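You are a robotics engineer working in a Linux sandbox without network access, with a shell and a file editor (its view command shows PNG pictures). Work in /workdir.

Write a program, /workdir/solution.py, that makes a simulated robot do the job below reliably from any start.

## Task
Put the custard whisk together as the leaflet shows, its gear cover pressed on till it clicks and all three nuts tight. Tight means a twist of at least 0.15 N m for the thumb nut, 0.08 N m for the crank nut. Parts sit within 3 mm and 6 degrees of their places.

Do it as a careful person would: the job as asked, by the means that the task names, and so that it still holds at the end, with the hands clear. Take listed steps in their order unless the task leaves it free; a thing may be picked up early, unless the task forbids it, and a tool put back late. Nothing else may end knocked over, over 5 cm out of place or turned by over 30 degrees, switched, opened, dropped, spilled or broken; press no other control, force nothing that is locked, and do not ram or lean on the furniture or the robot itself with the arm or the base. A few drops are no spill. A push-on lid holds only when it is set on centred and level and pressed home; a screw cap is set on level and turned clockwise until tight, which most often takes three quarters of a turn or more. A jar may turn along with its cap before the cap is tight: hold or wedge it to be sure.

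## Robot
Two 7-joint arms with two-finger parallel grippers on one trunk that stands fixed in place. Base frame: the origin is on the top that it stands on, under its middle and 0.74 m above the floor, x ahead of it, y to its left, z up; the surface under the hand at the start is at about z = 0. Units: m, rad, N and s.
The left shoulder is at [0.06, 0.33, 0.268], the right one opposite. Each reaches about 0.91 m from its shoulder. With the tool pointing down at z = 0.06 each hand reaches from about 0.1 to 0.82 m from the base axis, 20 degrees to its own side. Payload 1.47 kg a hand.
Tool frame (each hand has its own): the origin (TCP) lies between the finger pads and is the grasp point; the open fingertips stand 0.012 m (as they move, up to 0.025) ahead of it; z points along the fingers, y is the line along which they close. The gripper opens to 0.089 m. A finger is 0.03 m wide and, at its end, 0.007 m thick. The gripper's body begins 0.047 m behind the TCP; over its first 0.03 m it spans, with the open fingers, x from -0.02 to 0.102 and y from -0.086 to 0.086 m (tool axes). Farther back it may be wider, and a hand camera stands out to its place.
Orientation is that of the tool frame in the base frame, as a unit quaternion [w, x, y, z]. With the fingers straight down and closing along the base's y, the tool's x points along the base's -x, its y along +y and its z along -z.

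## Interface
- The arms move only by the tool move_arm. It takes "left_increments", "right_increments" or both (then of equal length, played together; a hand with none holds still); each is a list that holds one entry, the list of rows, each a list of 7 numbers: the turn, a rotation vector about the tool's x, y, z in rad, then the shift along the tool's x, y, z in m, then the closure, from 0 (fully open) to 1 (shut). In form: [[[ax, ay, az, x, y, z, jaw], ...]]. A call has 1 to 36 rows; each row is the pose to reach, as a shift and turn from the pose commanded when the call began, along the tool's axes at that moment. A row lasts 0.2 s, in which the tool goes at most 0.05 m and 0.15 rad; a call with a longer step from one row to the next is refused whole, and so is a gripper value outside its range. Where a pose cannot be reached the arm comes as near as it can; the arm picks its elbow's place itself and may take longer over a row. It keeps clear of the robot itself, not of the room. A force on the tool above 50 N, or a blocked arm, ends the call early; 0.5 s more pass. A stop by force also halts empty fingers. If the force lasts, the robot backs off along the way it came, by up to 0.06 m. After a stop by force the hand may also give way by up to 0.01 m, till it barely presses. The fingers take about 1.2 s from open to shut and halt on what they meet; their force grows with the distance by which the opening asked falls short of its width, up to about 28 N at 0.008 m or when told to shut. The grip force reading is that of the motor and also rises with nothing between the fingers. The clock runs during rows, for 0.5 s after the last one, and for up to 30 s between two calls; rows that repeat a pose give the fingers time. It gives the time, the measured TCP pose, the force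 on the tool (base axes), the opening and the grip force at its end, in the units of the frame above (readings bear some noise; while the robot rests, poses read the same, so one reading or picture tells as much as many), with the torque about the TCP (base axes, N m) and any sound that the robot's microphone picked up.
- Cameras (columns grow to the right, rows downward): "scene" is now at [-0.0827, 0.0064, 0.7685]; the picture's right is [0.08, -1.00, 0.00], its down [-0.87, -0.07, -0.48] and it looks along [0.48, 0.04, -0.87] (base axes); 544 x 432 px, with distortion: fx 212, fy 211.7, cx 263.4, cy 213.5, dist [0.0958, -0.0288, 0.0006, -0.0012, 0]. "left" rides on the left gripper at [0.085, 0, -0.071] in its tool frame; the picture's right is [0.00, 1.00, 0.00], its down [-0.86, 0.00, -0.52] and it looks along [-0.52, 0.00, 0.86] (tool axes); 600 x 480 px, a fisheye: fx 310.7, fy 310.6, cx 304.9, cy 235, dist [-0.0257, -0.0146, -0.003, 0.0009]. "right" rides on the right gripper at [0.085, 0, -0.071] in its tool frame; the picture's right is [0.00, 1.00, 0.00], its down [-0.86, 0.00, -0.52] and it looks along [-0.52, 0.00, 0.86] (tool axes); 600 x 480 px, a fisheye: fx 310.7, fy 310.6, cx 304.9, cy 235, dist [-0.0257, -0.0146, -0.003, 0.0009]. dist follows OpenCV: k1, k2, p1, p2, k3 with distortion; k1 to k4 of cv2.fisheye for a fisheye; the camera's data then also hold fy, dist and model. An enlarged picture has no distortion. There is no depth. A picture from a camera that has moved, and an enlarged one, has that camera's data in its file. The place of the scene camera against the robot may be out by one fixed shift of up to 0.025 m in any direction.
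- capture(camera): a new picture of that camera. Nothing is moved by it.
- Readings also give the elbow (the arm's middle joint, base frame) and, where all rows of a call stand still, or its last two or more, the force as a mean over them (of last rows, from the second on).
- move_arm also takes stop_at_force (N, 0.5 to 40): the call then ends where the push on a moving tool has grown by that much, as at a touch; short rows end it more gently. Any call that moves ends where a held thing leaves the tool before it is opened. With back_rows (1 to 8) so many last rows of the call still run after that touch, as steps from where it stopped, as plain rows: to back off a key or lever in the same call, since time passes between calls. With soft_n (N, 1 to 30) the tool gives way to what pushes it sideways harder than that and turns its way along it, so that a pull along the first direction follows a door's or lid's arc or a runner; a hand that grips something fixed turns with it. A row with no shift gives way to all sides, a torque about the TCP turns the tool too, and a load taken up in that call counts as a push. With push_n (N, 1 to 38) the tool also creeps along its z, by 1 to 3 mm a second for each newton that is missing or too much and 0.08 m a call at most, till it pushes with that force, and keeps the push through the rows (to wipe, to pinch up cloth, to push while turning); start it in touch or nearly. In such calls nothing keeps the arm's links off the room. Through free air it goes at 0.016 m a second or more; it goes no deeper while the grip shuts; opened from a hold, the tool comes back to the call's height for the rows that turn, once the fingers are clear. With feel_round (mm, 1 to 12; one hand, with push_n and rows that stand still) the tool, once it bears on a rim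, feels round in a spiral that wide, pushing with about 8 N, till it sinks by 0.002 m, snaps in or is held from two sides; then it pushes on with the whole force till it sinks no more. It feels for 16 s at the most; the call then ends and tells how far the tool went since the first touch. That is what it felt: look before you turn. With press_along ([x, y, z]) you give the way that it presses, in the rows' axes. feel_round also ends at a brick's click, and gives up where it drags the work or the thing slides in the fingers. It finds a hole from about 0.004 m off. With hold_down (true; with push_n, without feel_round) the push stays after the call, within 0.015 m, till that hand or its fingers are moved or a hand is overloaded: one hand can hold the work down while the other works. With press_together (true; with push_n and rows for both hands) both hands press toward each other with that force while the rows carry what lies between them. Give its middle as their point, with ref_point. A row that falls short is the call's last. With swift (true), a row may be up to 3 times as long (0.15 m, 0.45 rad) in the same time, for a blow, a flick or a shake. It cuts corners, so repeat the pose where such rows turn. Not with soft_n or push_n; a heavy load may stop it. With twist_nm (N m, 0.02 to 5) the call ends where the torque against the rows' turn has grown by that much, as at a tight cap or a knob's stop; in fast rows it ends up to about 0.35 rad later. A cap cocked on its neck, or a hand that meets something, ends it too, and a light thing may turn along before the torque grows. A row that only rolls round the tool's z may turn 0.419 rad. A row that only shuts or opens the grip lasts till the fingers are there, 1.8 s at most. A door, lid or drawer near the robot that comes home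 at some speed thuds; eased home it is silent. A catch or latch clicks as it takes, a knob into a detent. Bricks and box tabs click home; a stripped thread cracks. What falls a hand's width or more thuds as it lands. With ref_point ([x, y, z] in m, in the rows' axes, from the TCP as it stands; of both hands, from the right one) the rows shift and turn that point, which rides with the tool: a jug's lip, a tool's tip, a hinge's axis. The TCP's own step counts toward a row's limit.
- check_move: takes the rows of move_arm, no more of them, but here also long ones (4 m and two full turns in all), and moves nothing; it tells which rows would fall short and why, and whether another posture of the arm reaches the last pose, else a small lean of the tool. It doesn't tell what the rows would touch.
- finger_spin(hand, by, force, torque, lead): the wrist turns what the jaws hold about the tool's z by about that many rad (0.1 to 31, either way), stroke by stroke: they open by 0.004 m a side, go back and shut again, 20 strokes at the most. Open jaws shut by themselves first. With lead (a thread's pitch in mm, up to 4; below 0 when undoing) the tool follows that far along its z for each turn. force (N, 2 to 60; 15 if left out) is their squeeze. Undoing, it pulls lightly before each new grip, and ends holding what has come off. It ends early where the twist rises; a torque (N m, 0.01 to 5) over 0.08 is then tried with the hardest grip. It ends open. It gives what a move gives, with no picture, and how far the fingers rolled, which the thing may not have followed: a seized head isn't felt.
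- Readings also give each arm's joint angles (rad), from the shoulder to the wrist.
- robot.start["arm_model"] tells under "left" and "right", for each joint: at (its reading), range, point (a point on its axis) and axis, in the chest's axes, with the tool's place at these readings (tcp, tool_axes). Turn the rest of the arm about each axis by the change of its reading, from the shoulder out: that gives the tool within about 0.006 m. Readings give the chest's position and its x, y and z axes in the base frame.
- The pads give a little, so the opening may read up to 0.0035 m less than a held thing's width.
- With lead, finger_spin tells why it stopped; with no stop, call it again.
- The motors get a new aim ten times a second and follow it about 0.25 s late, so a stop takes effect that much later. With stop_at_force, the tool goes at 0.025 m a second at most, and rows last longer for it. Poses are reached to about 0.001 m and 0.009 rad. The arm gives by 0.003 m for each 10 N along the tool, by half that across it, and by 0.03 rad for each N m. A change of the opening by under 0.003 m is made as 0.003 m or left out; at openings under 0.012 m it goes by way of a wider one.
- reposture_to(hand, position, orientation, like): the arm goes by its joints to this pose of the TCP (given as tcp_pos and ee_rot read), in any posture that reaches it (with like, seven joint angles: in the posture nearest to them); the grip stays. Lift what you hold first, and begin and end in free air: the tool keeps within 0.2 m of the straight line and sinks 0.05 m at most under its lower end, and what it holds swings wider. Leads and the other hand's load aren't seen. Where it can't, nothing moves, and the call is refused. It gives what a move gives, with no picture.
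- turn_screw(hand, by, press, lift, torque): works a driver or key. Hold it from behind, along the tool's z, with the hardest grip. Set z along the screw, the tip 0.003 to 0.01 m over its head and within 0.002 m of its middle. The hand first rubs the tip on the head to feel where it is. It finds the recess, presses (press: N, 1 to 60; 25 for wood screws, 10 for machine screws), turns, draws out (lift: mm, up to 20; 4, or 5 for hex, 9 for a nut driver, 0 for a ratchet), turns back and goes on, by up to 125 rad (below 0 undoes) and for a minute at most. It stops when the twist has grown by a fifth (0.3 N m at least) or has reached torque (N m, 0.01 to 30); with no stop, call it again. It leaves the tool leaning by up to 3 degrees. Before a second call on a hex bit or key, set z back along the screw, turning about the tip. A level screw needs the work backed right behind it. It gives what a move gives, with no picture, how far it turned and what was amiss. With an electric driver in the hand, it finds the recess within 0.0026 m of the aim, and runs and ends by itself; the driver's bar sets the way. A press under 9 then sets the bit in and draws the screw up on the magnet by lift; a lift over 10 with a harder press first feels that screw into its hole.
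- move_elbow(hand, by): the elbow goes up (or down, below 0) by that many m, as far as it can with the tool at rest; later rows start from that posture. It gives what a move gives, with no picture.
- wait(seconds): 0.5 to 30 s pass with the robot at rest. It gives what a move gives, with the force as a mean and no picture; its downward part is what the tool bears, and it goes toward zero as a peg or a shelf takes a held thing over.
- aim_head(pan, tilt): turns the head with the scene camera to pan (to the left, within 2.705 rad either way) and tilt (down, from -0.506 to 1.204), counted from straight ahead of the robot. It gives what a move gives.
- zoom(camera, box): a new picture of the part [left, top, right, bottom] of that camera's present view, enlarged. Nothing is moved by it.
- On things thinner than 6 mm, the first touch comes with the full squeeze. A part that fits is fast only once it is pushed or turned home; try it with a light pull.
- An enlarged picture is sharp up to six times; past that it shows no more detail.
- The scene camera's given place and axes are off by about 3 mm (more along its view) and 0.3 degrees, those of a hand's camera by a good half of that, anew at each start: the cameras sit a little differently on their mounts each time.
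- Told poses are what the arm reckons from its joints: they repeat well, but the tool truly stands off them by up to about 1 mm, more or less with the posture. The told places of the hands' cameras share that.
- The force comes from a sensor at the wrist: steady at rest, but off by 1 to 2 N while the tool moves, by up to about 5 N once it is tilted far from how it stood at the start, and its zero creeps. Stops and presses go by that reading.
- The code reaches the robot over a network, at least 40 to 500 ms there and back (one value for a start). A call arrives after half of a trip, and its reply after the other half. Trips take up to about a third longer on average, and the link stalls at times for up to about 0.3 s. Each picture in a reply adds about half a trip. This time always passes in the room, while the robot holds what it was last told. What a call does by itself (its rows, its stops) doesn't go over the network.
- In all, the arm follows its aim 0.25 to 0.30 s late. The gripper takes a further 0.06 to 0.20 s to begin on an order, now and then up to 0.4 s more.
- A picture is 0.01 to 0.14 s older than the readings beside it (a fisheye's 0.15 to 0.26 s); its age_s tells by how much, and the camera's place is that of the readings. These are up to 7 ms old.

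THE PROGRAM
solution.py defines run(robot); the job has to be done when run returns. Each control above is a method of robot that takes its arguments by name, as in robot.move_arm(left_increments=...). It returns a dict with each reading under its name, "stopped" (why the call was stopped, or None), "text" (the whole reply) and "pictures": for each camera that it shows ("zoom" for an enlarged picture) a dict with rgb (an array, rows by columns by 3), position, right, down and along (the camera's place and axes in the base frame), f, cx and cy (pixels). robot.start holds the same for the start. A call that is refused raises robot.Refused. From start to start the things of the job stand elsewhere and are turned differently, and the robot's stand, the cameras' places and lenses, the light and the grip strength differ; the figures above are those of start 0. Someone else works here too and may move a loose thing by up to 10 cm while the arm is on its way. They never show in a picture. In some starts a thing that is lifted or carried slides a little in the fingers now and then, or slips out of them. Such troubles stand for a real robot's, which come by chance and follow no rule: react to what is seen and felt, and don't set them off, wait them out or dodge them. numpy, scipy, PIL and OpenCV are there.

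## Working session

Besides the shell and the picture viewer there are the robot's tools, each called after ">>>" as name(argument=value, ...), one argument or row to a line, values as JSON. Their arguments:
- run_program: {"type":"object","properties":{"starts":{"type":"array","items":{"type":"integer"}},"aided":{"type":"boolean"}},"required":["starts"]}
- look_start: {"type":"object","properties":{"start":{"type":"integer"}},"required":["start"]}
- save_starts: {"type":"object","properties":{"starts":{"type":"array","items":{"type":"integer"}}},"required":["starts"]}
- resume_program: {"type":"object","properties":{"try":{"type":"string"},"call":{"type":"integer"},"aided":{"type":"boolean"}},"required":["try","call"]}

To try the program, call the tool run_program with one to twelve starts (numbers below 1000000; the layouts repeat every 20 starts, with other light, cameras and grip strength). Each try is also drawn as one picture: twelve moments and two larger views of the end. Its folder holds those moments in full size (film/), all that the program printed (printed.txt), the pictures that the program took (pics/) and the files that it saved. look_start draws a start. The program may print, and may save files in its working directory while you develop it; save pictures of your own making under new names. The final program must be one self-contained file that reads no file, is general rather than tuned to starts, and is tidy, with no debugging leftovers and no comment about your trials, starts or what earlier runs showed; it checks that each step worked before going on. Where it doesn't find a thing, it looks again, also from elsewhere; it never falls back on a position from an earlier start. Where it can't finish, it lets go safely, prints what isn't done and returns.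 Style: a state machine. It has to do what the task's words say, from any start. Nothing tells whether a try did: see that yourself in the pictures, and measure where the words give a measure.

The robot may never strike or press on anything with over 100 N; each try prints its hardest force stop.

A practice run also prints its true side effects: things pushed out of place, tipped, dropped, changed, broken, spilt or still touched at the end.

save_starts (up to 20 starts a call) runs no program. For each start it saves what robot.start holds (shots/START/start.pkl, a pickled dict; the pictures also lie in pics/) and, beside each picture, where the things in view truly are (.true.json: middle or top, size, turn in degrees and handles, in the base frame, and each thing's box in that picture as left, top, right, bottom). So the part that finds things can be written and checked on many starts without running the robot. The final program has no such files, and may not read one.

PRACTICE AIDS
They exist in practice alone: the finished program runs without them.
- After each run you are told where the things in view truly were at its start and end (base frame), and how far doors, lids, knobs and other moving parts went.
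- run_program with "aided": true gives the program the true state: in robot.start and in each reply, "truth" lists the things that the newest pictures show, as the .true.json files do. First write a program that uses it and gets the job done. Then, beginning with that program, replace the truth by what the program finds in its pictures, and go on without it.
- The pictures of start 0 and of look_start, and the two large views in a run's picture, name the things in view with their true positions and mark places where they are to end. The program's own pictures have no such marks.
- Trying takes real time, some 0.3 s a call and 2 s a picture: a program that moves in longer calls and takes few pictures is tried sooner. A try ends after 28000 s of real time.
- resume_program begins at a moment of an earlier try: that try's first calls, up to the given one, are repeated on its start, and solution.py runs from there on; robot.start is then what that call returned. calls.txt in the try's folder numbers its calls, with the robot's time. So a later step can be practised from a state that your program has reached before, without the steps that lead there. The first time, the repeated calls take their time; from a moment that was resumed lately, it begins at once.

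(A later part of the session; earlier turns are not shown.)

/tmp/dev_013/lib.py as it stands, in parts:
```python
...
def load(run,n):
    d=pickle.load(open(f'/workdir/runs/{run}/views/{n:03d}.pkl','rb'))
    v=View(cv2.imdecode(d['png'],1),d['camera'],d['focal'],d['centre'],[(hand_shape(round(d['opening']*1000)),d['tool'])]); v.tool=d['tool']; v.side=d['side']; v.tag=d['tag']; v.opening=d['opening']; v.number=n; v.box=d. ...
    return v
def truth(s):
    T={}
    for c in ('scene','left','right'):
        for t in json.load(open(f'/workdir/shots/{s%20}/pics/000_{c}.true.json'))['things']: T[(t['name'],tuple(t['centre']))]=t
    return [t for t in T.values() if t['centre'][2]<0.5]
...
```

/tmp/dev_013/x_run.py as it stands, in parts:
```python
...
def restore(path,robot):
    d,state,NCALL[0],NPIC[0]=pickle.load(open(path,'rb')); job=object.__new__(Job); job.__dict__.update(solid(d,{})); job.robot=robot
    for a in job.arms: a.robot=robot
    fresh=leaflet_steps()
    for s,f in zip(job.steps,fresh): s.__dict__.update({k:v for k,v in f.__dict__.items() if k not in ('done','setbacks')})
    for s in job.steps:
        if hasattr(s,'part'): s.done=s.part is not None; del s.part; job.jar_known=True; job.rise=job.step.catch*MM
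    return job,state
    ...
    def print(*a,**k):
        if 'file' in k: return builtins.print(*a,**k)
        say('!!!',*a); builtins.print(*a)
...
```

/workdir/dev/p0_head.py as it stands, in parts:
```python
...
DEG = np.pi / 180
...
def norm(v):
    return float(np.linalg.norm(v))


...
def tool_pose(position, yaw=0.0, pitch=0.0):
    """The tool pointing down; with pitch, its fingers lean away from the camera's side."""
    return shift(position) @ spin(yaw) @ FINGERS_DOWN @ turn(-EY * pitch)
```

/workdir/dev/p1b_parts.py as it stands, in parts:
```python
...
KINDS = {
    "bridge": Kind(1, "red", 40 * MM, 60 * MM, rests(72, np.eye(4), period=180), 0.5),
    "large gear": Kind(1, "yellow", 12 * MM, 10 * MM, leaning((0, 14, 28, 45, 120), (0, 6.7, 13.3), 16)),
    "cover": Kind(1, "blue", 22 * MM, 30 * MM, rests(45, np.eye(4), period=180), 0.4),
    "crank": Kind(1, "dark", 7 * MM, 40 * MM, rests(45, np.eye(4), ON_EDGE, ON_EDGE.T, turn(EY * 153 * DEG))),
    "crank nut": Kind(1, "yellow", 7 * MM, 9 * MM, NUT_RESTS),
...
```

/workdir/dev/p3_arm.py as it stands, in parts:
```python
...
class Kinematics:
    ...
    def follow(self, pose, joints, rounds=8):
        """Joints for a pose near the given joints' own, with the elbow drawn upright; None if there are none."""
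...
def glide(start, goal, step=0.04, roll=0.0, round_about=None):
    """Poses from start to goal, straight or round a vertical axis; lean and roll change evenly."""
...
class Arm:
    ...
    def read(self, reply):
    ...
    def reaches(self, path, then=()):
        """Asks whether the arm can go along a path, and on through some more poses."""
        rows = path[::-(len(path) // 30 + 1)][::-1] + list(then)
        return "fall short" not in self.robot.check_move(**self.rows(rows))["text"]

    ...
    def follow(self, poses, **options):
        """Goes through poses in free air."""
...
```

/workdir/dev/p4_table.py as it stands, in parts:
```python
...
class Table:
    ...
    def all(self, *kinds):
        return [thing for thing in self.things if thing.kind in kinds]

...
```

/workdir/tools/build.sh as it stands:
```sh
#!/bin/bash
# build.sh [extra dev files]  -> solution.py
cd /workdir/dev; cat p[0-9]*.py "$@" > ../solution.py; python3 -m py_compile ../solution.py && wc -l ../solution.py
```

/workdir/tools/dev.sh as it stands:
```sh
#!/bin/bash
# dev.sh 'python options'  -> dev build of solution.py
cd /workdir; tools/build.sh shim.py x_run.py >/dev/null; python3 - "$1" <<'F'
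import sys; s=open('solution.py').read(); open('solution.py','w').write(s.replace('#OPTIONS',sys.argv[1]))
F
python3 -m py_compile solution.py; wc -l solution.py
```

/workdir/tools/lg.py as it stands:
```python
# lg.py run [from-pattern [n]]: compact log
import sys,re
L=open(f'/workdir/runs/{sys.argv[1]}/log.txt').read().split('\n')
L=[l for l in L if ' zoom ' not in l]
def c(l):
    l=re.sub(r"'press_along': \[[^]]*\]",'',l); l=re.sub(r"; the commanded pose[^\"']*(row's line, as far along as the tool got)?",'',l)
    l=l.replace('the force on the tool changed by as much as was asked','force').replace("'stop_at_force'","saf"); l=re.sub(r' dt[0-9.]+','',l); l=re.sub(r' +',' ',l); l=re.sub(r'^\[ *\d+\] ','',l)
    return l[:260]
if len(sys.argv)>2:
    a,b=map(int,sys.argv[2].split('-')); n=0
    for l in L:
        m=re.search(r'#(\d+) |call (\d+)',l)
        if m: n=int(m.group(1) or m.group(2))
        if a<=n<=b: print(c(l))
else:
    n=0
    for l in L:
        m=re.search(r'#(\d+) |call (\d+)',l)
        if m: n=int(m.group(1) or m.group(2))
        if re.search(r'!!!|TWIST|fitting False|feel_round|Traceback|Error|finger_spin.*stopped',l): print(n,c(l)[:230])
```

View /workdir/v/a.png

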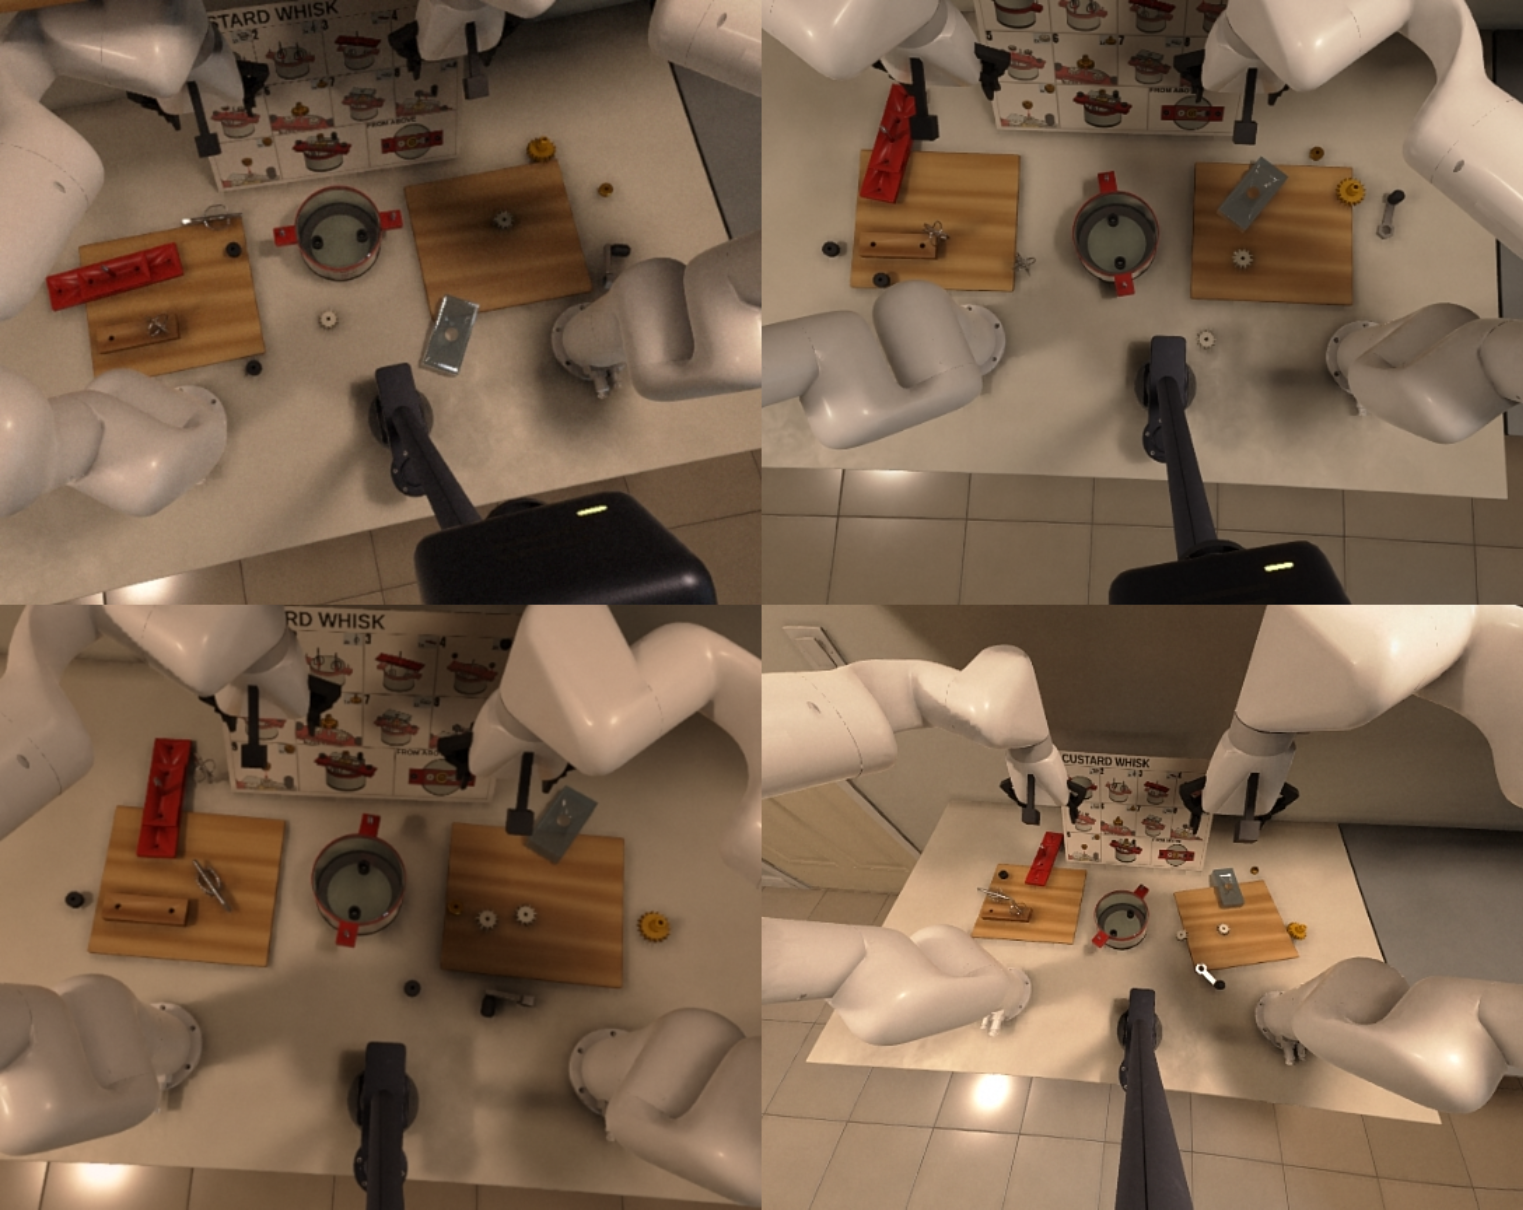

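```bash
cd /workdir && cat > solution.py <<'F'
import pickle
def run(robot):
    out=[]
    for pan,tilt in ((0,0.3),(0.7,0.3),(-0.7,0.3)):
        robot.aim_head(pan=pan,tilt=tilt)
        out.append(robot.capture(camera="scene")["pictures"]["scene"])
    pickle.dump(out,open("head.pkl","wb"))
F
```

```text
(no output)
```

>>> run_program(
  starts=[33,20],
  aided=true,
)

```text
start 33: the program crashed; ended at 0 s after 1 calls; force stops 0; side effects: none; picture: runs/016_start33/film.png
truly, at the start (base frame, m): whisk jar middle [0.309, 0.035, 0.053], turned -93.0 degrees; whisk bridge middle [0.322, 0.405, 0.041], turned -85.0 degrees; beater middle [0.389, 0.237, 0.019], turned -180.0 degrees; small gear middle [0.181, 0.08, 0.006], turned -134.0 degrees; beater middle [0.218, 0.34, 0.061], turned 90.0 degrees; small gear middle [0.286, -0.241, 0.016], turned -97.0 degrees; large gear middle [0.401, -0.336, 0.023], turned 7.0 degrees; crank middle [0.171, -0.403, 0.012], turned -17.0 degrees; thumb nut middle [0.326, 0.21, 0.019], turned -3.0 degrees; thumb nut middle [0.127, 0.211, 0.009], turned 144.0 degrees; gear cover middle [0.114, -0.108, 0.019], turned 150.0 degrees; crank nut middle [0.305, -0.423, 0.008], turned -26.0 degrees; whisk leaflet middle [0.524, 0.005, 0.133], turned -93.0 degrees; gear board middle [0.261, -0.223, 0.005], turned -91.0 degrees; yoke board middle [0.485, -0.24, 0.683], turned -90.0 degrees; clamp nut middle [0.387, -0.135, 0.68], turned 90.0 degrees
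truly, at the end (base frame, m): whisk jar middle [0.309, 0.035, 0.053], turned -93.0 degrees; whisk bridge middle [0.322, 0.405, 0.041], turned -85.0 degrees; beater middle [0.389, 0.237, 0.019], turned -180.0 degrees; small gear middle [0.181, 0.08, 0.006], turned -134.0 degrees; beater middle [0.218, 0.34, 0.061], turned 90.0 degrees; small gear middle [0.286, -0.241, 0.016], turned -97.0 degrees; large gear middle [0.401, -0.336, 0.023], turned 7.0 degrees; crank middle [0.171, -0.403, 0.012], turned -17.0 degrees; thumb nut middle [0.326, 0.21, 0.019], turned -3.0 degrees; thumb nut middle [0.127, 0.211, 0.009], turned 144.0 degrees; gear cover middle [0.114, -0.108, 0.019], turned 150.0 degrees; crank nut middle [0.305, -0.423, 0.008], turned -26.0 degrees; whisk leaflet middle [0.524, 0.005, 0.133], turned -93.0 degrees; gear board middle [0.261, -0.223, 0.005], turned -91.0 degrees; yoke board middle [0.485, -0.24, 0.683], turned -90.0 degrees; clamp nut middle [0.387, -0.135, 0.68], turned 90.0 degrees
Traceback (most recent call last):
  File "solution.py", line 5, in run
    robot.aim_head(pan=pan,tilt=tilt)
    ~~~~~~~~~~~~~~^^^^^^^^^^^^^^^^^^^
Refused: no such method

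start 20: the program crashed; ended at 0 s after 1 calls; force stops 0; side effects: none; picture: runs/016_start20/film.png
truly, at the start (base frame, m): whisk jar middle [0.262, 0.065, 0.053], turned -32.0 degrees; whisk bridge middle [0.472, 0.322, 0.039], turned -4.0 degrees; beater middle [0.323, 0.432, 0.025], turned -105.0 degrees; small gear middle [0.245, -0.097, 0.012], turned 98.0 degrees; beater middle [0.268, 0.34, 0.061], turned 90.0 degrees; small gear middle [0.271, -0.207, 0.016], turned 109.0 degrees; large gear middle [0.286, -0.401, 0.023], turned -80.0 degrees; crank middle [0.138, -0.163, 0.027], turned -131.0 degrees; thumb nut middle [0.199, 0.488, 0.009], turned -151.0 degrees; thumb nut middle [0.39, 0.425, 0.019], turned 30.0 degrees; gear cover middle [0.4, -0.224, 0.023], turned 12.0 degrees; crank nut middle [0.48, -0.315, 0.008], turned 86.0 degrees; beater board middle [0.318, 0.325, 0.014], turned -90.0 degrees; whisk leaflet middle [0.563, 0.05, 0.133], turned -90.0 degrees; gear board middle [0.298, -0.234, 0.005], turned -76.0 degrees; clamp nut middle [0.437, -0.135, 0.68], turned 90.0 degrees
truly, at the end (base frame, m): whisk jar middle [0.262, 0.065, 0.053], turned -32.0 degrees; whisk bridge middle [0.472, 0.322, 0.039], turned -4.0 degrees; beater middle [0.323, 0.432, 0.025], turned -105.0 degrees; small gear middle [0.245, -0.097, 0.012], turned 98.0 degrees; beater middle [0.268, 0.34, 0.061], turned 90.0 degrees; small gear middle [0.271, -0.207, 0.016], turned 109.0 degrees; large gear middle [0.286, -0.401, 0.023], turned -80.0 degrees; crank middle [0.138, -0.163, 0.027], turned -131.0 degrees; thumb nut middle [0.199, 0.488, 0.009], turned -151.0 degrees; thumb nut middle [0.39, 0.425, 0.019], turned 30.0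 degrees; gear cover middle [0.4, -0.224, 0.023], turned 12.0 degrees; crank nut middle [0.48, -0.315, 0.008], turned 86.0 degrees; beater board middle [0.318, 0.325, 0.014], turned -90.0 degrees; whisk leaflet middle [0.563, 0.05, 0.133], turned -90.0 degrees; gear board middle [0.298, -0.234, 0.005], turned -76.0 degrees; clamp nut middle [0.437, -0.135, 0.68], turned 90.0 degrees
Traceback (most recent call last):
  File "solution.py", line 5, in run
    robot.aim_head(pan=pan,tilt=tilt)
    ~~~~~~~~~~~~~~^^^^^^^^^^^^^^^^^^^
Refused: no such method
```

```bash
cd /workdir && cat > /tmp/opt.py <<'F'
def EXP(job):
    arm=job.arms[0]; out=[]
    for pos,pitch in (([0.34,0.3,0.30],70),([0.36,0.15,0.36],85),([0.30,0.45,0.25],80)):
        goal=tool_pose(pos,0,pitch*DEG)
        for roll in (0,3.8,-3.8):
            path=glide(arm.pose,goal,roll=roll)
            if arm.reaches(path): arm.follow(path); break
        else: print('no way',pos); continue
        out.append(job.robot.capture(camera='left')['pictures']['left'])
    pickle.dump(out,open('up.pkl','wb'))
F
python3 - <<'F'
exec(open('/workdir/dev/lib.py').read())
print(tool_pose([0,0,0],0,70*DEG))
F
tools/dev.sh "$(cat /tmp/opt.py)"
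```

```text
[[-0.34  0.    0.94  0.  ]
 [ 0.    1.    0.    0.  ]
 [-0.94  0.   -0.34  0.  ]
 [ 0.    0.    0.    1.  ]]
2242 solution.py
```

```bash
cd /workdir && sed -i 's/((\[0.34,0.3,0.30\],70),(\[0.36,0.15,0.36\],85),(\[0.30,0.45,0.25\],80))/(([0.46,0.5,0.22],65),([0.46,0.62,0.22],80),([0.46,0.08,0.42],80))/' /tmp/opt.py && sed -i 's/goal=tool_pose(pos,0,pitch\*DEG)/goal=tool_pose(pos,np.arctan2(pos[1]-0.33,0.4),pitch*DEG)/' /tmp/opt.py && tools/dev.sh "$(cat /tmp/opt.py)"
```

```text
2242 solution.py
```

>>> run_program(
  starts=[20],
  aided=true,
)

```text
start 20: the program ran to its end; ended at 10 s after 9 calls; force stops 0; side effects: none; picture: runs/017_start20/film.png
truly, at the start (base frame, m): whisk jar middle [0.262, 0.065, 0.053], turned -32.0 degrees; whisk bridge middle [0.472, 0.322, 0.039], turned -4.0 degrees; beater middle [0.323, 0.432, 0.025], turned -105.0 degrees; small gear middle [0.245, -0.097, 0.012], turned 98.0 degrees; beater middle [0.268, 0.34, 0.061], turned 90.0 degrees; small gear middle [0.271, -0.207, 0.016], turned 109.0 degrees; large gear middle [0.286, -0.401, 0.023], turned -80.0 degrees; crank middle [0.138, -0.163, 0.027], turned -131.0 degrees; thumb nut middle [0.199, 0.488, 0.009], turned -151.0 degrees; thumb nut middle [0.39, 0.425, 0.019], turned 30.0 degrees; gear cover middle [0.4, -0.224, 0.023], turned 12.0 degrees; crank nut middle [0.48, -0.315, 0.008], turned 86.0 degrees; beater board middle [0.318, 0.325, 0.014], turned -90.0 degrees; whisk leaflet middle [0.563, 0.05, 0.133], turned -90.0 degrees; gear board middle [0.298, -0.234, 0.005], turned -76.0 degrees; clamp nut middle [0.437, -0.135, 0.68], turned 90.0 degrees
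truly, at the end (base frame, m): whisk jar middle [0.262, 0.065, 0.053], turned -32.0 degrees; whisk bridge middle [0.472, 0.322, 0.039], turned -4.0 degrees; beater middle [0.323, 0.432, 0.025], turned -105.0 degrees; small gear middle [0.245, -0.097, 0.012], turned 98.0 degrees; beater middle [0.268, 0.34, 0.061], turned 90.0 degrees; small gear middle [0.271, -0.207, 0.016], turned 109.0 degrees; large gear middle [0.286, -0.401, 0.023], turned -80.0 degrees; crank middle [0.138, -0.163, 0.027], turned -131.0 degrees; thumb nut middle [0.199, 0.488, 0.009], turned -151.0 degrees; thumb nut middle [0.39, 0.425, 0.019], turned 30.0 degrees; gear cover middle [0.4, -0.224, 0.023], turned 12.0 degrees; crank nut middle [0.48, -0.315, 0.008], turned 86.0 degrees; press base middle [0.505, 0.05, 0.758], turned -90.0 degrees; gear board middle [0.298, -0.234, 0.005], turned -76.0 degrees; whisk leaflet middle [0.563, 0.05, 0.133], turned -90.0 degrees; clamp nut middle [0.437, -0.135, 0.68], turned 90.0 degrees
```

```bash
cd /workdir && cat runs/017_start20/log.txt | cut -c1-200; python3 - <<'F'
import pickle,cv2,numpy as np
o=pickle.load(open('runs/017_start20/up.pkl','rb'))
for p in o: print(p['position'],p['along'])
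cv2.imwrite('v/a.png',np.hstack([cv2.rotate((255*(p['rgb'][:,:,::-1]/255.)**0.7).astype(np.uint8),cv2.ROTATE_180) for p in o]))
F
```

```text
[   4] #2 L 10  dt3.8 [459.8 500.5 220.4] F [-0.2  0.8  2.4] M [-0.17  0.28 -0.1 ] op88.9 q7 -0.83 
[   7] #3 capture {'camera': 'left'} ['taken']
[  10] #5 L 4  dt2.8 [460.2 620.1 219.3] F [-0.2  0.9  3.2] M [-0.3   0.37 -0.14] op88.9 q7 -0.56 
[  13] #6 capture {'camera': 'left'} ['taken']
[  19] #8 L 16  dt5.7 [460.5  79.9 420.9] F [0.6 2.  0.4] M [-0.02  0.07 -0.31] op88.9 q7 -0.90 
[  21] #9 capture {'camera': 'left'} ['taken']
[0.368  0.4615 0.1735] [0.9144 0.3912 0.1041]
[0.3922 0.5715 0.1478] [0.7526 0.5495 0.3629]
[0.3883 0.1248 0.3501] [ 0.7952 -0.4898  0.3576]
```

View /workdir/v/a.png

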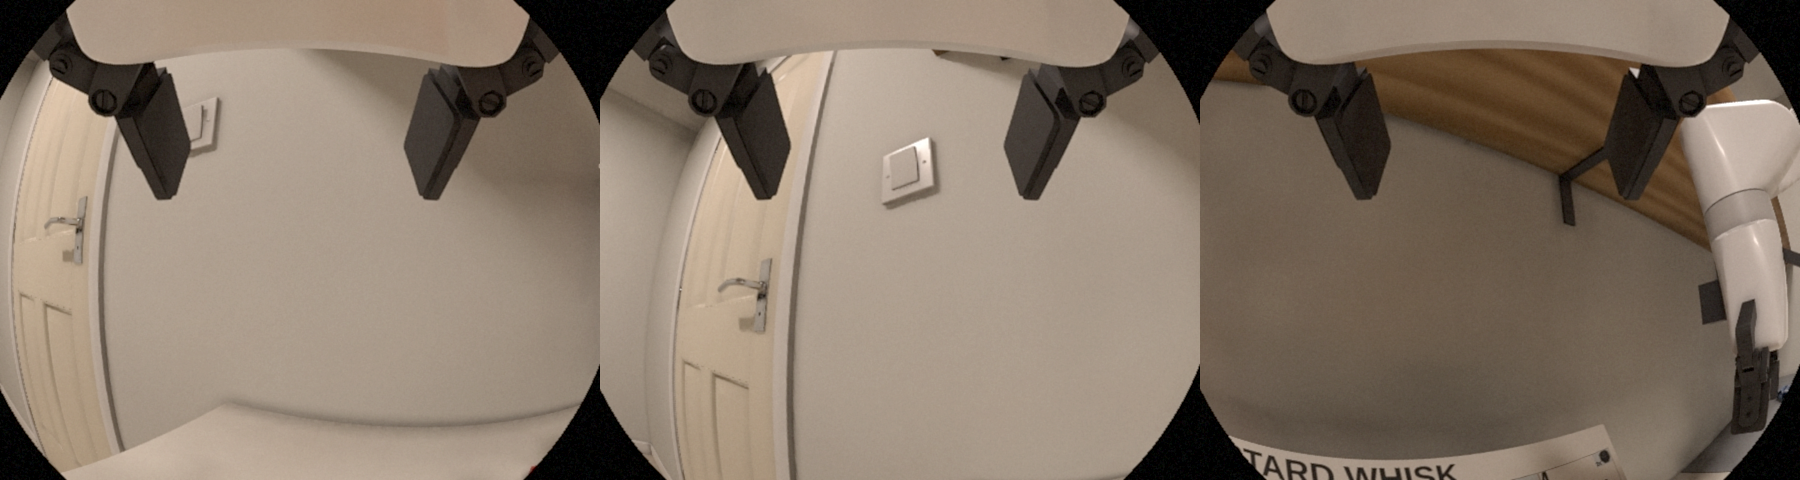

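```bash
cd /workdir && cat > tools/svs.py <<'F'
exec(open('/workdir/dev/lib.py').read())
N={'bridge':'whisk bridge','cover':'gear cover'}
for d in sorted(glob.glob(f'/workdir/runs/{sys.argv[1]}')):
    run=d.split('/')[-1]; s=int(run.split('start')[1]); fs=sorted(glob.glob(d+'/ck/*.pkl'))
    job=restore(fs[1],None)[0]; T=truth(s); out=[]
    for k in KINDS:
        L=job.table.all(k)
        for t in L:
            dist=min([norm(t.middle-x['centre']) for x in T if x['name']==N.get(k,k)],default=-1)
            if t.score<0.42 or dist>0.02: out.append('%s %.2f%s'%(k,t.score,' FALSE' if dist>0.03 else ''))
        if len(L)<KINDS[k].count: out.append(k+' MISSING')
    print(run,out)
F
python3 tools/svs.py '01[35]*'; sed -n 1,94p dev/p2_vision.py
```

```text
013_start20 ['large gear 0.33', 'beater 0.42', 'small gear 0.42', 'small gear 0.39']
013_start21 ['large gear 0.28', 'beater 0.26 FALSE', 'small gear 0.40']
013_start24 ['large gear 0.37', 'small gear 0.34']
013_start28 ['large gear 0.39', 'small gear 0.42', 'small gear 0.39']
013_start29 ['large gear 0.37', 'beater 0.41', 'small gear 0.37']
013_start33 ['large gear 0.24', 'beater 0.42', 'beater 0.40', 'small gear 0.37']
013_start37 ['large gear 0.26', 'beater 0.39', 'beater 0.31', 'small gear 0.40', 'small gear 0.40']
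013_start39 ['large gear 0.28', 'beater 0.40', 'beater 0.37', 'small gear 0.39']
015_start21 ['large gear 0.30', 'beater 0.26 FALSE', 'small gear 0.38']
015_start22 ['large gear 0.33']
015_start24 ['large gear 0.36', 'small gear 0.34']
015_start25 ['large gear 0.39', 'crank 0.35', 'beater 0.38', 'small gear 0.30']
015_start26 ['large gear 0.25', 'beater 0.39', 'small gear 0.40']
015_start28 ['large gear 0.40', 'small gear 0.39']
015_start29 ['large gear 0.35', 'beater 0.41', 'small gear 0.41']
015_start33 ['large gear 0.25', 'crank nut 0.28 FALSE', 'beater 0.41', 'beater 0.40', 'small gear 0.37']
015_start37 ['large gear 0.27', 'beater 0.41', 'beater 0.38', 'small gear 0.39', 'small gear 0.39']
015_start39 ['large gear 0.28', 'crank 0.41', 'beater 0.36', 'beater 0.31', 'small gear 0.42', 'small gear 0.39']
# ---------------------------------------------------------------------------------------------
# Pictures, and fitting a shape's edges to them
# ---------------------------------------------------------------------------------------------

class View:
    """A picture without distortion and its camera's pose (x right, y down, z along the view)."""

    def __init__(self, rgb, camera, focal, centre, blockers=(), white=None):
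        self.rgb, self.camera, self.focal, self.centre = rgb, camera, focal, np.array(centre, float)
        self.blockers, self.white = list(blockers), white
        self.maps = {}

    def behind(self, blockers):
        """The same picture, with more shapes that may stand in the way."""
        view = View(self.rgb, self.camera, self.focal, self.centre, self.blockers + blockers, self.white)
        view.maps = self.maps
        return view

    @property
    def eye(self):
        return self.camera[:3, 3]

    def project(self, points):
        local = apply(inverse(self.camera), points)
        depth = np.maximum(local[..., 2:], 1e-3)
        return self.centre + self.focal * local[..., :2] / depth, depth[..., 0]

    def ray(self, pixels):
        flat = (np.asarray(pixels, float) - self.centre) / self.focal
        return unit(np.concatenate([flat, np.ones_like(flat[..., :1])], -1) @ self.camera[:3, :3].T)

    def on_plane(self, pixels, height):
        ray = self.ray(pixels)
        return self.eye + ray * (height - self.eye[2]) / np.minimum(ray[..., 2:], -1e-3)

    def inside(self, pixels, border=3):
        return ((pixels > border) & (pixels < np.array(self.rgb.shape[1::-1]) - 1 - border)).all(-1)

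    def sees(self, points):
        free = self.inside(self.project(points)[0])
        for shape, pose in self.blockers:
            middle = apply(pose, shape.middle) - self.eye
            near = free & (np.linalg.norm(np.cross(unit(points - self.eye), middle), axis=1) < shape.radius)
            if near.any():
                local = inverse(pose)
                free[near] = ~shape.hides(apply(local, points[near]), apply(local, self.eye))
        return free

    def tensor(self, blur):
        """The colour gradient's outer product at each pixel."""
        if blur not in self.maps:
            image = cv2.GaussianBlur(np.log(self.rgb.astype(np.float32) + 20), (0, 0), blur)
            gx, gy = (cv2.Sobel(image, cv2.CV_32F, *order, scale=blur / 8) for order in ((1, 0), (0, 1)))
            self.maps[blur] = np.dstack([(gx * gx).mean(2), (gx * gy).mean(2), (gy * gy).mean(2)])
        return self.maps[blur]

    def silhouette(self, shapes):
        mask = np.zeros(self.rgb.shape[:2], np.uint8)
        for shape, pose in shapes:
            for lump in shape.lumps if len(shape.lumps) < 11 else [shape.corners]:
                pixels = np.clip(self.project(apply(pose, lump))[0], -2e4, 2e4)
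                cv2.fillConvexPoly(mask, cv2.convexHull(pixels.astype(np.int32)), 1)
        return mask

    def chroma(self):
        """Each pixel's red and blue against its green, and its green, as logarithms."""
        red, green, blue = cv2.split(np.log(cv2.GaussianBlur(self.rgb.astype(np.float32), (0, 0), 1.2) + 4))
        return red - green, blue - green, green

    def tint(self, name):
        """From 0 to 1, where the picture has this colour; busy is where edges run in all directions."""
        if name not in self.maps:
            warm, cool, light = self.chroma()
            warm, cool = warm - self.white[0], cool - self.white[1]
            per_mm = MM * self.focal / self.eye[2]
            small = cv2.resize(light, None, fx=0.25 / per_mm, fy=0.25 / per_mm, interpolation=cv2.INTER_AREA)
            light -= cv2.resize(cv2.morphologyEx(small, cv2.MORPH_CLOSE, np.ones((11, 11))), light.shape[::-1])
            red = warm > 0.7
            yellow = ~red & (cool < np.clip(-0.2 - 1.6 * warm, -0.68, -0.3))
            dark = (light < -0.7) & (cool > -0.2) & (warm < 0.2)
            tensor = self.tensor(1.1)
            tensor = tensor / (tensor[..., :1] + tensor[..., 2:] + 0.045 ** 2)
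            xx, xy, yy = cv2.split(cv2.GaussianBlur(tensor, (0, 0), min(3 * per_mm, 8)))
            tints = {"red": red, "yellow": yellow, "dark": dark, "blue": ~dark & (cool - warm > 0.08),
                     "ivory": (light > -0.4) & (np.abs(warm) < 0.1) & (np.abs(cool) < 0.15),
                     "wood": ~red & ~yellow & (warm > 0.1) & (cool < -0.2),
                     "busy": np.clip(5 * (xx + yy - np.hypot(xx - yy, 2 * xy)) - 0.15, 0, 1)}
            self.maps.update({key: tint.astype(np.float32) for key, tint in tints.items()})
        return self.maps[name]

    def aimed(self, point, reach, size):
        """The part of the picture round a point, as a camera aimed at that point would take it."""
        camera = placed(turn(swing(self.camera[:3, 2], point - self.eye)) @ self.camera, self.eye)
        view = View(None, camera, size / 2 * norm(point - self.eye) / reach, [size / 2] * 2, self.blockers, self.white)
```

```bash
cd /workdir && python3 tools/lg.py 015_start22 76-112 | cut -c1-200; python3 tools/lg.py 015_start21 218-237 | cut -c1-160
```

```text
== plan bridge call 76
plan left fitting True cost 0.63 open 76 pitch -0 [477.2 401.2 34. ] t179.3 y74.7
== pick bridge call 76
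#78 L 14 [476.1 402.4 73.6] F [-0.4 -0.2 0. ] M [ 0.01 -0.05 0.01] op76.0 q7 0.43 
pick bridge [0.73 0.67] [477.3 401.5 11. ] t0.4 y34.5
moved 0.4 mm 0.7 deg
#80 L 5 {saf: 8} [477.2 401.6 56. ] F [ 0. -0.5 0. ] M [0.07 0. 0. ] op76.0 q7 0.45 
#81 L 9 {saf: 6} [477.3 401.9 33.6] F [-0.1 -0.3 0.4] M [ 0.05 -0.01 0. ] op76.0 q7 0.46 
#82 L 1 [477.4 401.8 33.8] F [-0.3 -0.1 0.8] M [-0.09 0.03 0.01] op58.0 q7 0.46 
#83 L 7 [476.9 401.8 78.5] F [ 0. -0.5 -1.5] M [0.07 0. 0.01] op58.0 q7 0.45 
== carry bridge call 83
#85 L 20 [471.1 382. 149.9] F [-0.5 -0.5 0.5] M [ 0.07 -0.08 -0.01] op22.7 q7 0.35 ['stopped in row 5 (left hand): the held thing left the tool']
!!! bridge: the left arm did not get where it was sent (stopped in row 5 (left hand): the held thing left the tool
== recover bridge call 85
#86 wait {'seconds': 1} []
#87 L 7 {saf: 20} [471. 382.1 190. ] F [-0.5 -0.2 -0.1] M [ 0.02 -0.08 0.01] op0.0 q7 0.34 
== search bridge call 87
!!! bridge: the bridge is not where it was
#89 L 12 [471.1 416.1 201.6] F [-0.8 -0.5 0.2] M [ 0.07 -0.12 0.02] op88.8 q7 1.19 
bridge [0.43] [476.1 401.3 8.7] t1.5 y34.4
== choose bridge call 90
== look bridge call 90
#92 L 2 {saf: 10} [475.6 424.8 179. ] F [-0.1 -0.5 0.2] M [ 0.07 -0.02 0.01] op88.8 q7 1.16 
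look bridge [0.64] [476.5 401.4 8.9] t1.6 y34.7
== plan bridge call 93
plan left fitting True cost 0.88 open 76 pitch -0 [476. 400.8 33.9] t178.4 y-116.9
== pick bridge call 93
#95 L 13 [475.2 399.7 74.2] F [-0.4 -0.5 0. ] M [ 0.07 -0.06 0.01] op76.0 q7 0.47 
pick bridge [0.71 0.65] [476.1 401.6 10.9] t0.2 y34.1
moved 2.2 mm 1.7 deg
#97 L 5 {saf: 8} [476.8 401.1 57.8] F [-0.4 -0.2 0.1] M [ 0.03 -0.06 0.01] op76.0 q7 0.44 
#98 L 9 {saf: 6} [476. 401.5 36.2] F [ 0.1 -0.5 0. ] M [0.06 0.02 0.01] op76.0 q7 0.44 
#99 L 1 [476.1 401.4 36.4] F [ 0.2 -0.3 0.2] M [0. 0.03 0.02] op58.0 q7 0.44 
#100 L 7 [475.2 401.1 81.2] F [-0.7 0. -1.2] M [-0.01 -0.09 0. ] op58.0 q7 0.43 
== carry bridge call 100
#102 L 20 [442.6 293.7 152.6] F [ 0.5 -0.8 -0.3] M [0.11 0.05 0.01] op12.0 q7 -0.01 ['heard: thud', 'stopped in row 9 (left hand): the held thing left the tool']
!!! bridge: the left arm did not get where it was sent (stopped in row 9 (left hand): the held thing left the tool
== recover bridge call 102
#103 wait {'seconds': 1} []
#104 L 7 {saf: 20} [442.7 293.8 192.7] F [-0.4 -0.4 -0.2] M [ 0.05 -0.06 0. ] op0.0 q7 -0.02 
== search bridge call 104
!!! bridge: the bridge is not where it was
== survey bridge call 104
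#106 L 15 [399.9 249.3 239.9] F [-0.5 -0.8 -0.1] M [ 0.11 -0.07 0.03] op88.8 q7 -1.67 
#110 L 8 [399.4 430.5 240.6] F [-0.1 -1.2 0. ] M [ 0.17 -0.01 0.01] op88.8 q7 -2.05 
#219 R 17 [ 331.6 -479.8 300.2] F [-0.2 0.1 -0.4] M [ 0. -0.01 -0.01] op88.8 q7 -1.71 
plan left fitting True cost 0.38 open 51 pitch -0 [180.3 -83.7 37.8] t180.0 y-120.0
== pick small gear call 219
#221 L 20 [312.8 -7.5 173.8] F [ 0.3 -0.7 -0.1] M [0.07 0.05 0.02] op50.9 q7 -0.26 
#222 L 8 [179.7 -83.5 77.5] F [ 0.5 -0.1 -0.3] M [0. 0.07 0.02] op50.9 q7 0.29 
pick small gear [0.61 0.61] [180.3 -83.8 11.8] t0.1 y-0.0
moved 0.2 mm 0.0 deg
#224 L 5 {saf: 8} [179.7 -83.4 59.1] F [ 0.1 -0.4 -0.3] M [0.05 0.01 0.02] op50.9 q7 0.33 
#225 L 9 {saf: 6} [181.2 -83.8 37.5] F [ 0.1 -0.4 -0.6] M [0.06 0. 0.02] op50.9 q7 0.33 
#226 L 1 [180.2 -83.8 37.8] F [ 0.1 -0.2 -0.4] M [0.02 0. 0.02] op0.0 q7 0.33 
!!! small gear: the fingers did not close on it as they should
== recover small gear call 226
#227 wait {'seconds': 1} []
#228 L 1 [180.2 -83.8 37.8] F [ 0.1 -0.1 -0.3] M [0.01 0.01 0.02] op50.9 q7 0.33 
#229 L 7 {saf: 20} [180.4 -84.3 77.8] F [ 0.1 -0.5 -0.6] M [0.08 0.01 0.02] op51.1 q7 0.28 
== choose small gear call 229
== look small gear call 229
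#231 L 20 [440.8 425.4 262.4] F [-0.1 -0.1 -0.4] M [ 0. -0.02 0.03] op50.9 q7 -1.69 
#232 L 8 [329.2 599.8 301.5] F [ 0.2 -0.3 -0.7] M [0. 0.03 0.01] op50.9 q7 -2.25 
#234 R 16 [181.9 -66.8 109.5] F [-0.1 -0.1 0. ] M [ 0. 0.01 -0.01] op88.8 q7 -0.48 
look small gear [0.01] [173.1 -81.5 25.7] t90.1 y-177.5
== search small gear call 235
!!! small gear: the small gear is not where it was
#237 R 16 [ 331.1 -479.6 300. ] F [ 0.2 -0.2 0.2] M [0.01 0.04 0. ] op88.8 q7 -1.72 
```

```bash
cd /workdir && cat dev/p1_shape.py | sed -n 1,123p | grep -n "def \|class " ; sed -n '/^class Shape/,/def seen_from/p' dev/p1_shape.py; sed -n '/def distance/,/^$/p' dev/p1_shape.py
```

```text
5:def circle(radius, z, count=32, phase=0.0, at=(0.0, 0.0)):
10:def hexagon(across_flats, z, phase=0.0):
14:def rectangle(x0, x1, y0, y1, z):
18:def lathe(profile, count=32, at=(0.0, 0.0)):
22:def block(x0, x1, y0, y1, z0, z1):
26:def wire(a, b, radius):
31:class Shape:
34:    def __init__(self, lofts, rims=(), hidden=(), spacing=0.8, walls=()):
66:    def loft_edges(loops):
76:    def distance(self, points):
81:    def hides(self, points, eye):
91:    def seen_from(self, eye, most=700):
104:    def template(self, direction):
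113:def joined(parts):
class Shape:
    """Made of lofts (stacks of convex loops) and rims (lines on a face), given in mm."""

    def __init__(self, lofts, rims=(), hidden=(), spacing=0.8, walls=()):
        self.recipe = lofts, rims, hidden
        rows = [row for loops in lofts for row in self.loft_edges(loops)]
        for loop, normal in rims:
            rows.append((loop, np.roll(loop, -1, 0), *[np.tile(normal, (len(loop), 1))] * 2))
        a, b, self.face_a, self.face_b = (np.concatenate(column) for column in zip(*rows))
        self.ends = np.stack([a, b], 1) * MM
        cosine = (self.face_a * self.face_b).sum(1)
        self.sharp = (cosine < np.cos(28 * DEG)) | (np.arange(len(a)) >= len(a) - sum(len(r[0]) for r in rims))
        length = np.linalg.norm(b - a, axis=1)
        count = np.ceil(length / spacing).astype(int)
        self.edge = np.repeat(np.arange(len(a)), count)
        self.share = np.concatenate([(np.arange(n) + 0.5) / n for n in count])[:, None]
        self.points = (a[self.edge] * (1 - self.share) + b[self.edge] * self.share) * MM
        self.tangents = unit(b - a)[self.edge]
        self.lengths = (length / np.maximum(count, 1))[self.edge]
        self.lumps = [np.vstack(loops[i:i + 2]) * MM
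                      for loops in (*lofts, *hidden) for i in range(len(loops) - 1)]
        planes = [np.unique(ConvexHull(lump).equations.round(6), axis=0) for lump in self.lumps]
        self.planes = np.vstack(planes).astype(np.float32)
        self.first_plane = np.cumsum([0] + [len(p) for p in planes[:-1]])
        corners = np.vstack(self.lumps)
        self.corners = corners[ConvexHull(corners).vertices]
        self.middle = (corners.min(0) + corners.max(0)) / 2
        self.radius = float(np.linalg.norm(self.corners - self.middle, axis=1).max())
        bulkiest = max(self.lumps, key=lambda lump: ConvexHull(lump).volume)
        self.core = bulkiest.mean(0) + (bulkiest - bulkiest.mean(0)) * np.resize([0.5, 0.8, 0.7], len(bulkiest))[:, None]
        outline = np.vstack([self.points, corners, np.reshape(walls, (-1, 3)) * MM])
        self.skin = outline[np.unique(np.rint(outline / (3 * MM)), axis=0, return_index=True)[1]]
        self.templates = {}

    @staticmethod
    def loft_edges(loops):
        up = unit(loops[-1].mean(0) - loops[0].mean(0))
        faces = [np.tile(-up, (len(loops[0]), 1))]
        for low, high in zip(loops, loops[1:]):
            faces.append(unit(np.cross(np.roll(low, -1, 0) - low, high - low)))
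            yield low, high, np.roll(faces[-1], 1, 0), faces[-1]
        faces.append(-faces[0])
        for loop, below, above in zip(loops, faces, faces[1:]):
            yield loop, np.roll(loop, -1, 0), below, above

    def distance(self, points):
        """About how near the nearest of the points comes to the shape; below zero, it is inside."""
        height = np.asarray(points, np.float32) @ self.planes[:, :3].T + self.planes[:, 3]
        return float(np.maximum.reduceat(height, self.first_plane, 1).min())

    def hides(self, points, eye):
        """Which of the points this shape hides from the eye (all in the shape's frame)."""
        points = np.asarray(points, np.float32).reshape(-1, 3)
        height = points @ self.planes[:, :3].T + self.planes[:, 3]
        rate = (self.planes[:, :3] @ eye + self.planes[:, 3]).astype(np.float32) - height
        crossing = -height / np.where(np.abs(rate) < 1e-9, 1e-9, rate)
        enter = np.maximum.reduceat(np.where(rate < 0, crossing, 0), self.first_plane, 1)
        leave = np.minimum.reduceat(np.where(rate >= 0, crossing, 1), self.first_plane, 1)
        return (np.maximum(enter, 0) < np.minimum(leave, 1)).any(1)

    def seen_from(self, eye, most=700):
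    def distance(self, points):
        """About how near the nearest of the points comes to the shape; below zero, it is inside."""
        height = np.asarray(points, np.float32) @ self.planes[:, :3].T + self.planes[:, 3]
        return float(np.maximum.reduceat(height, self.first_plane, 1).min())
```

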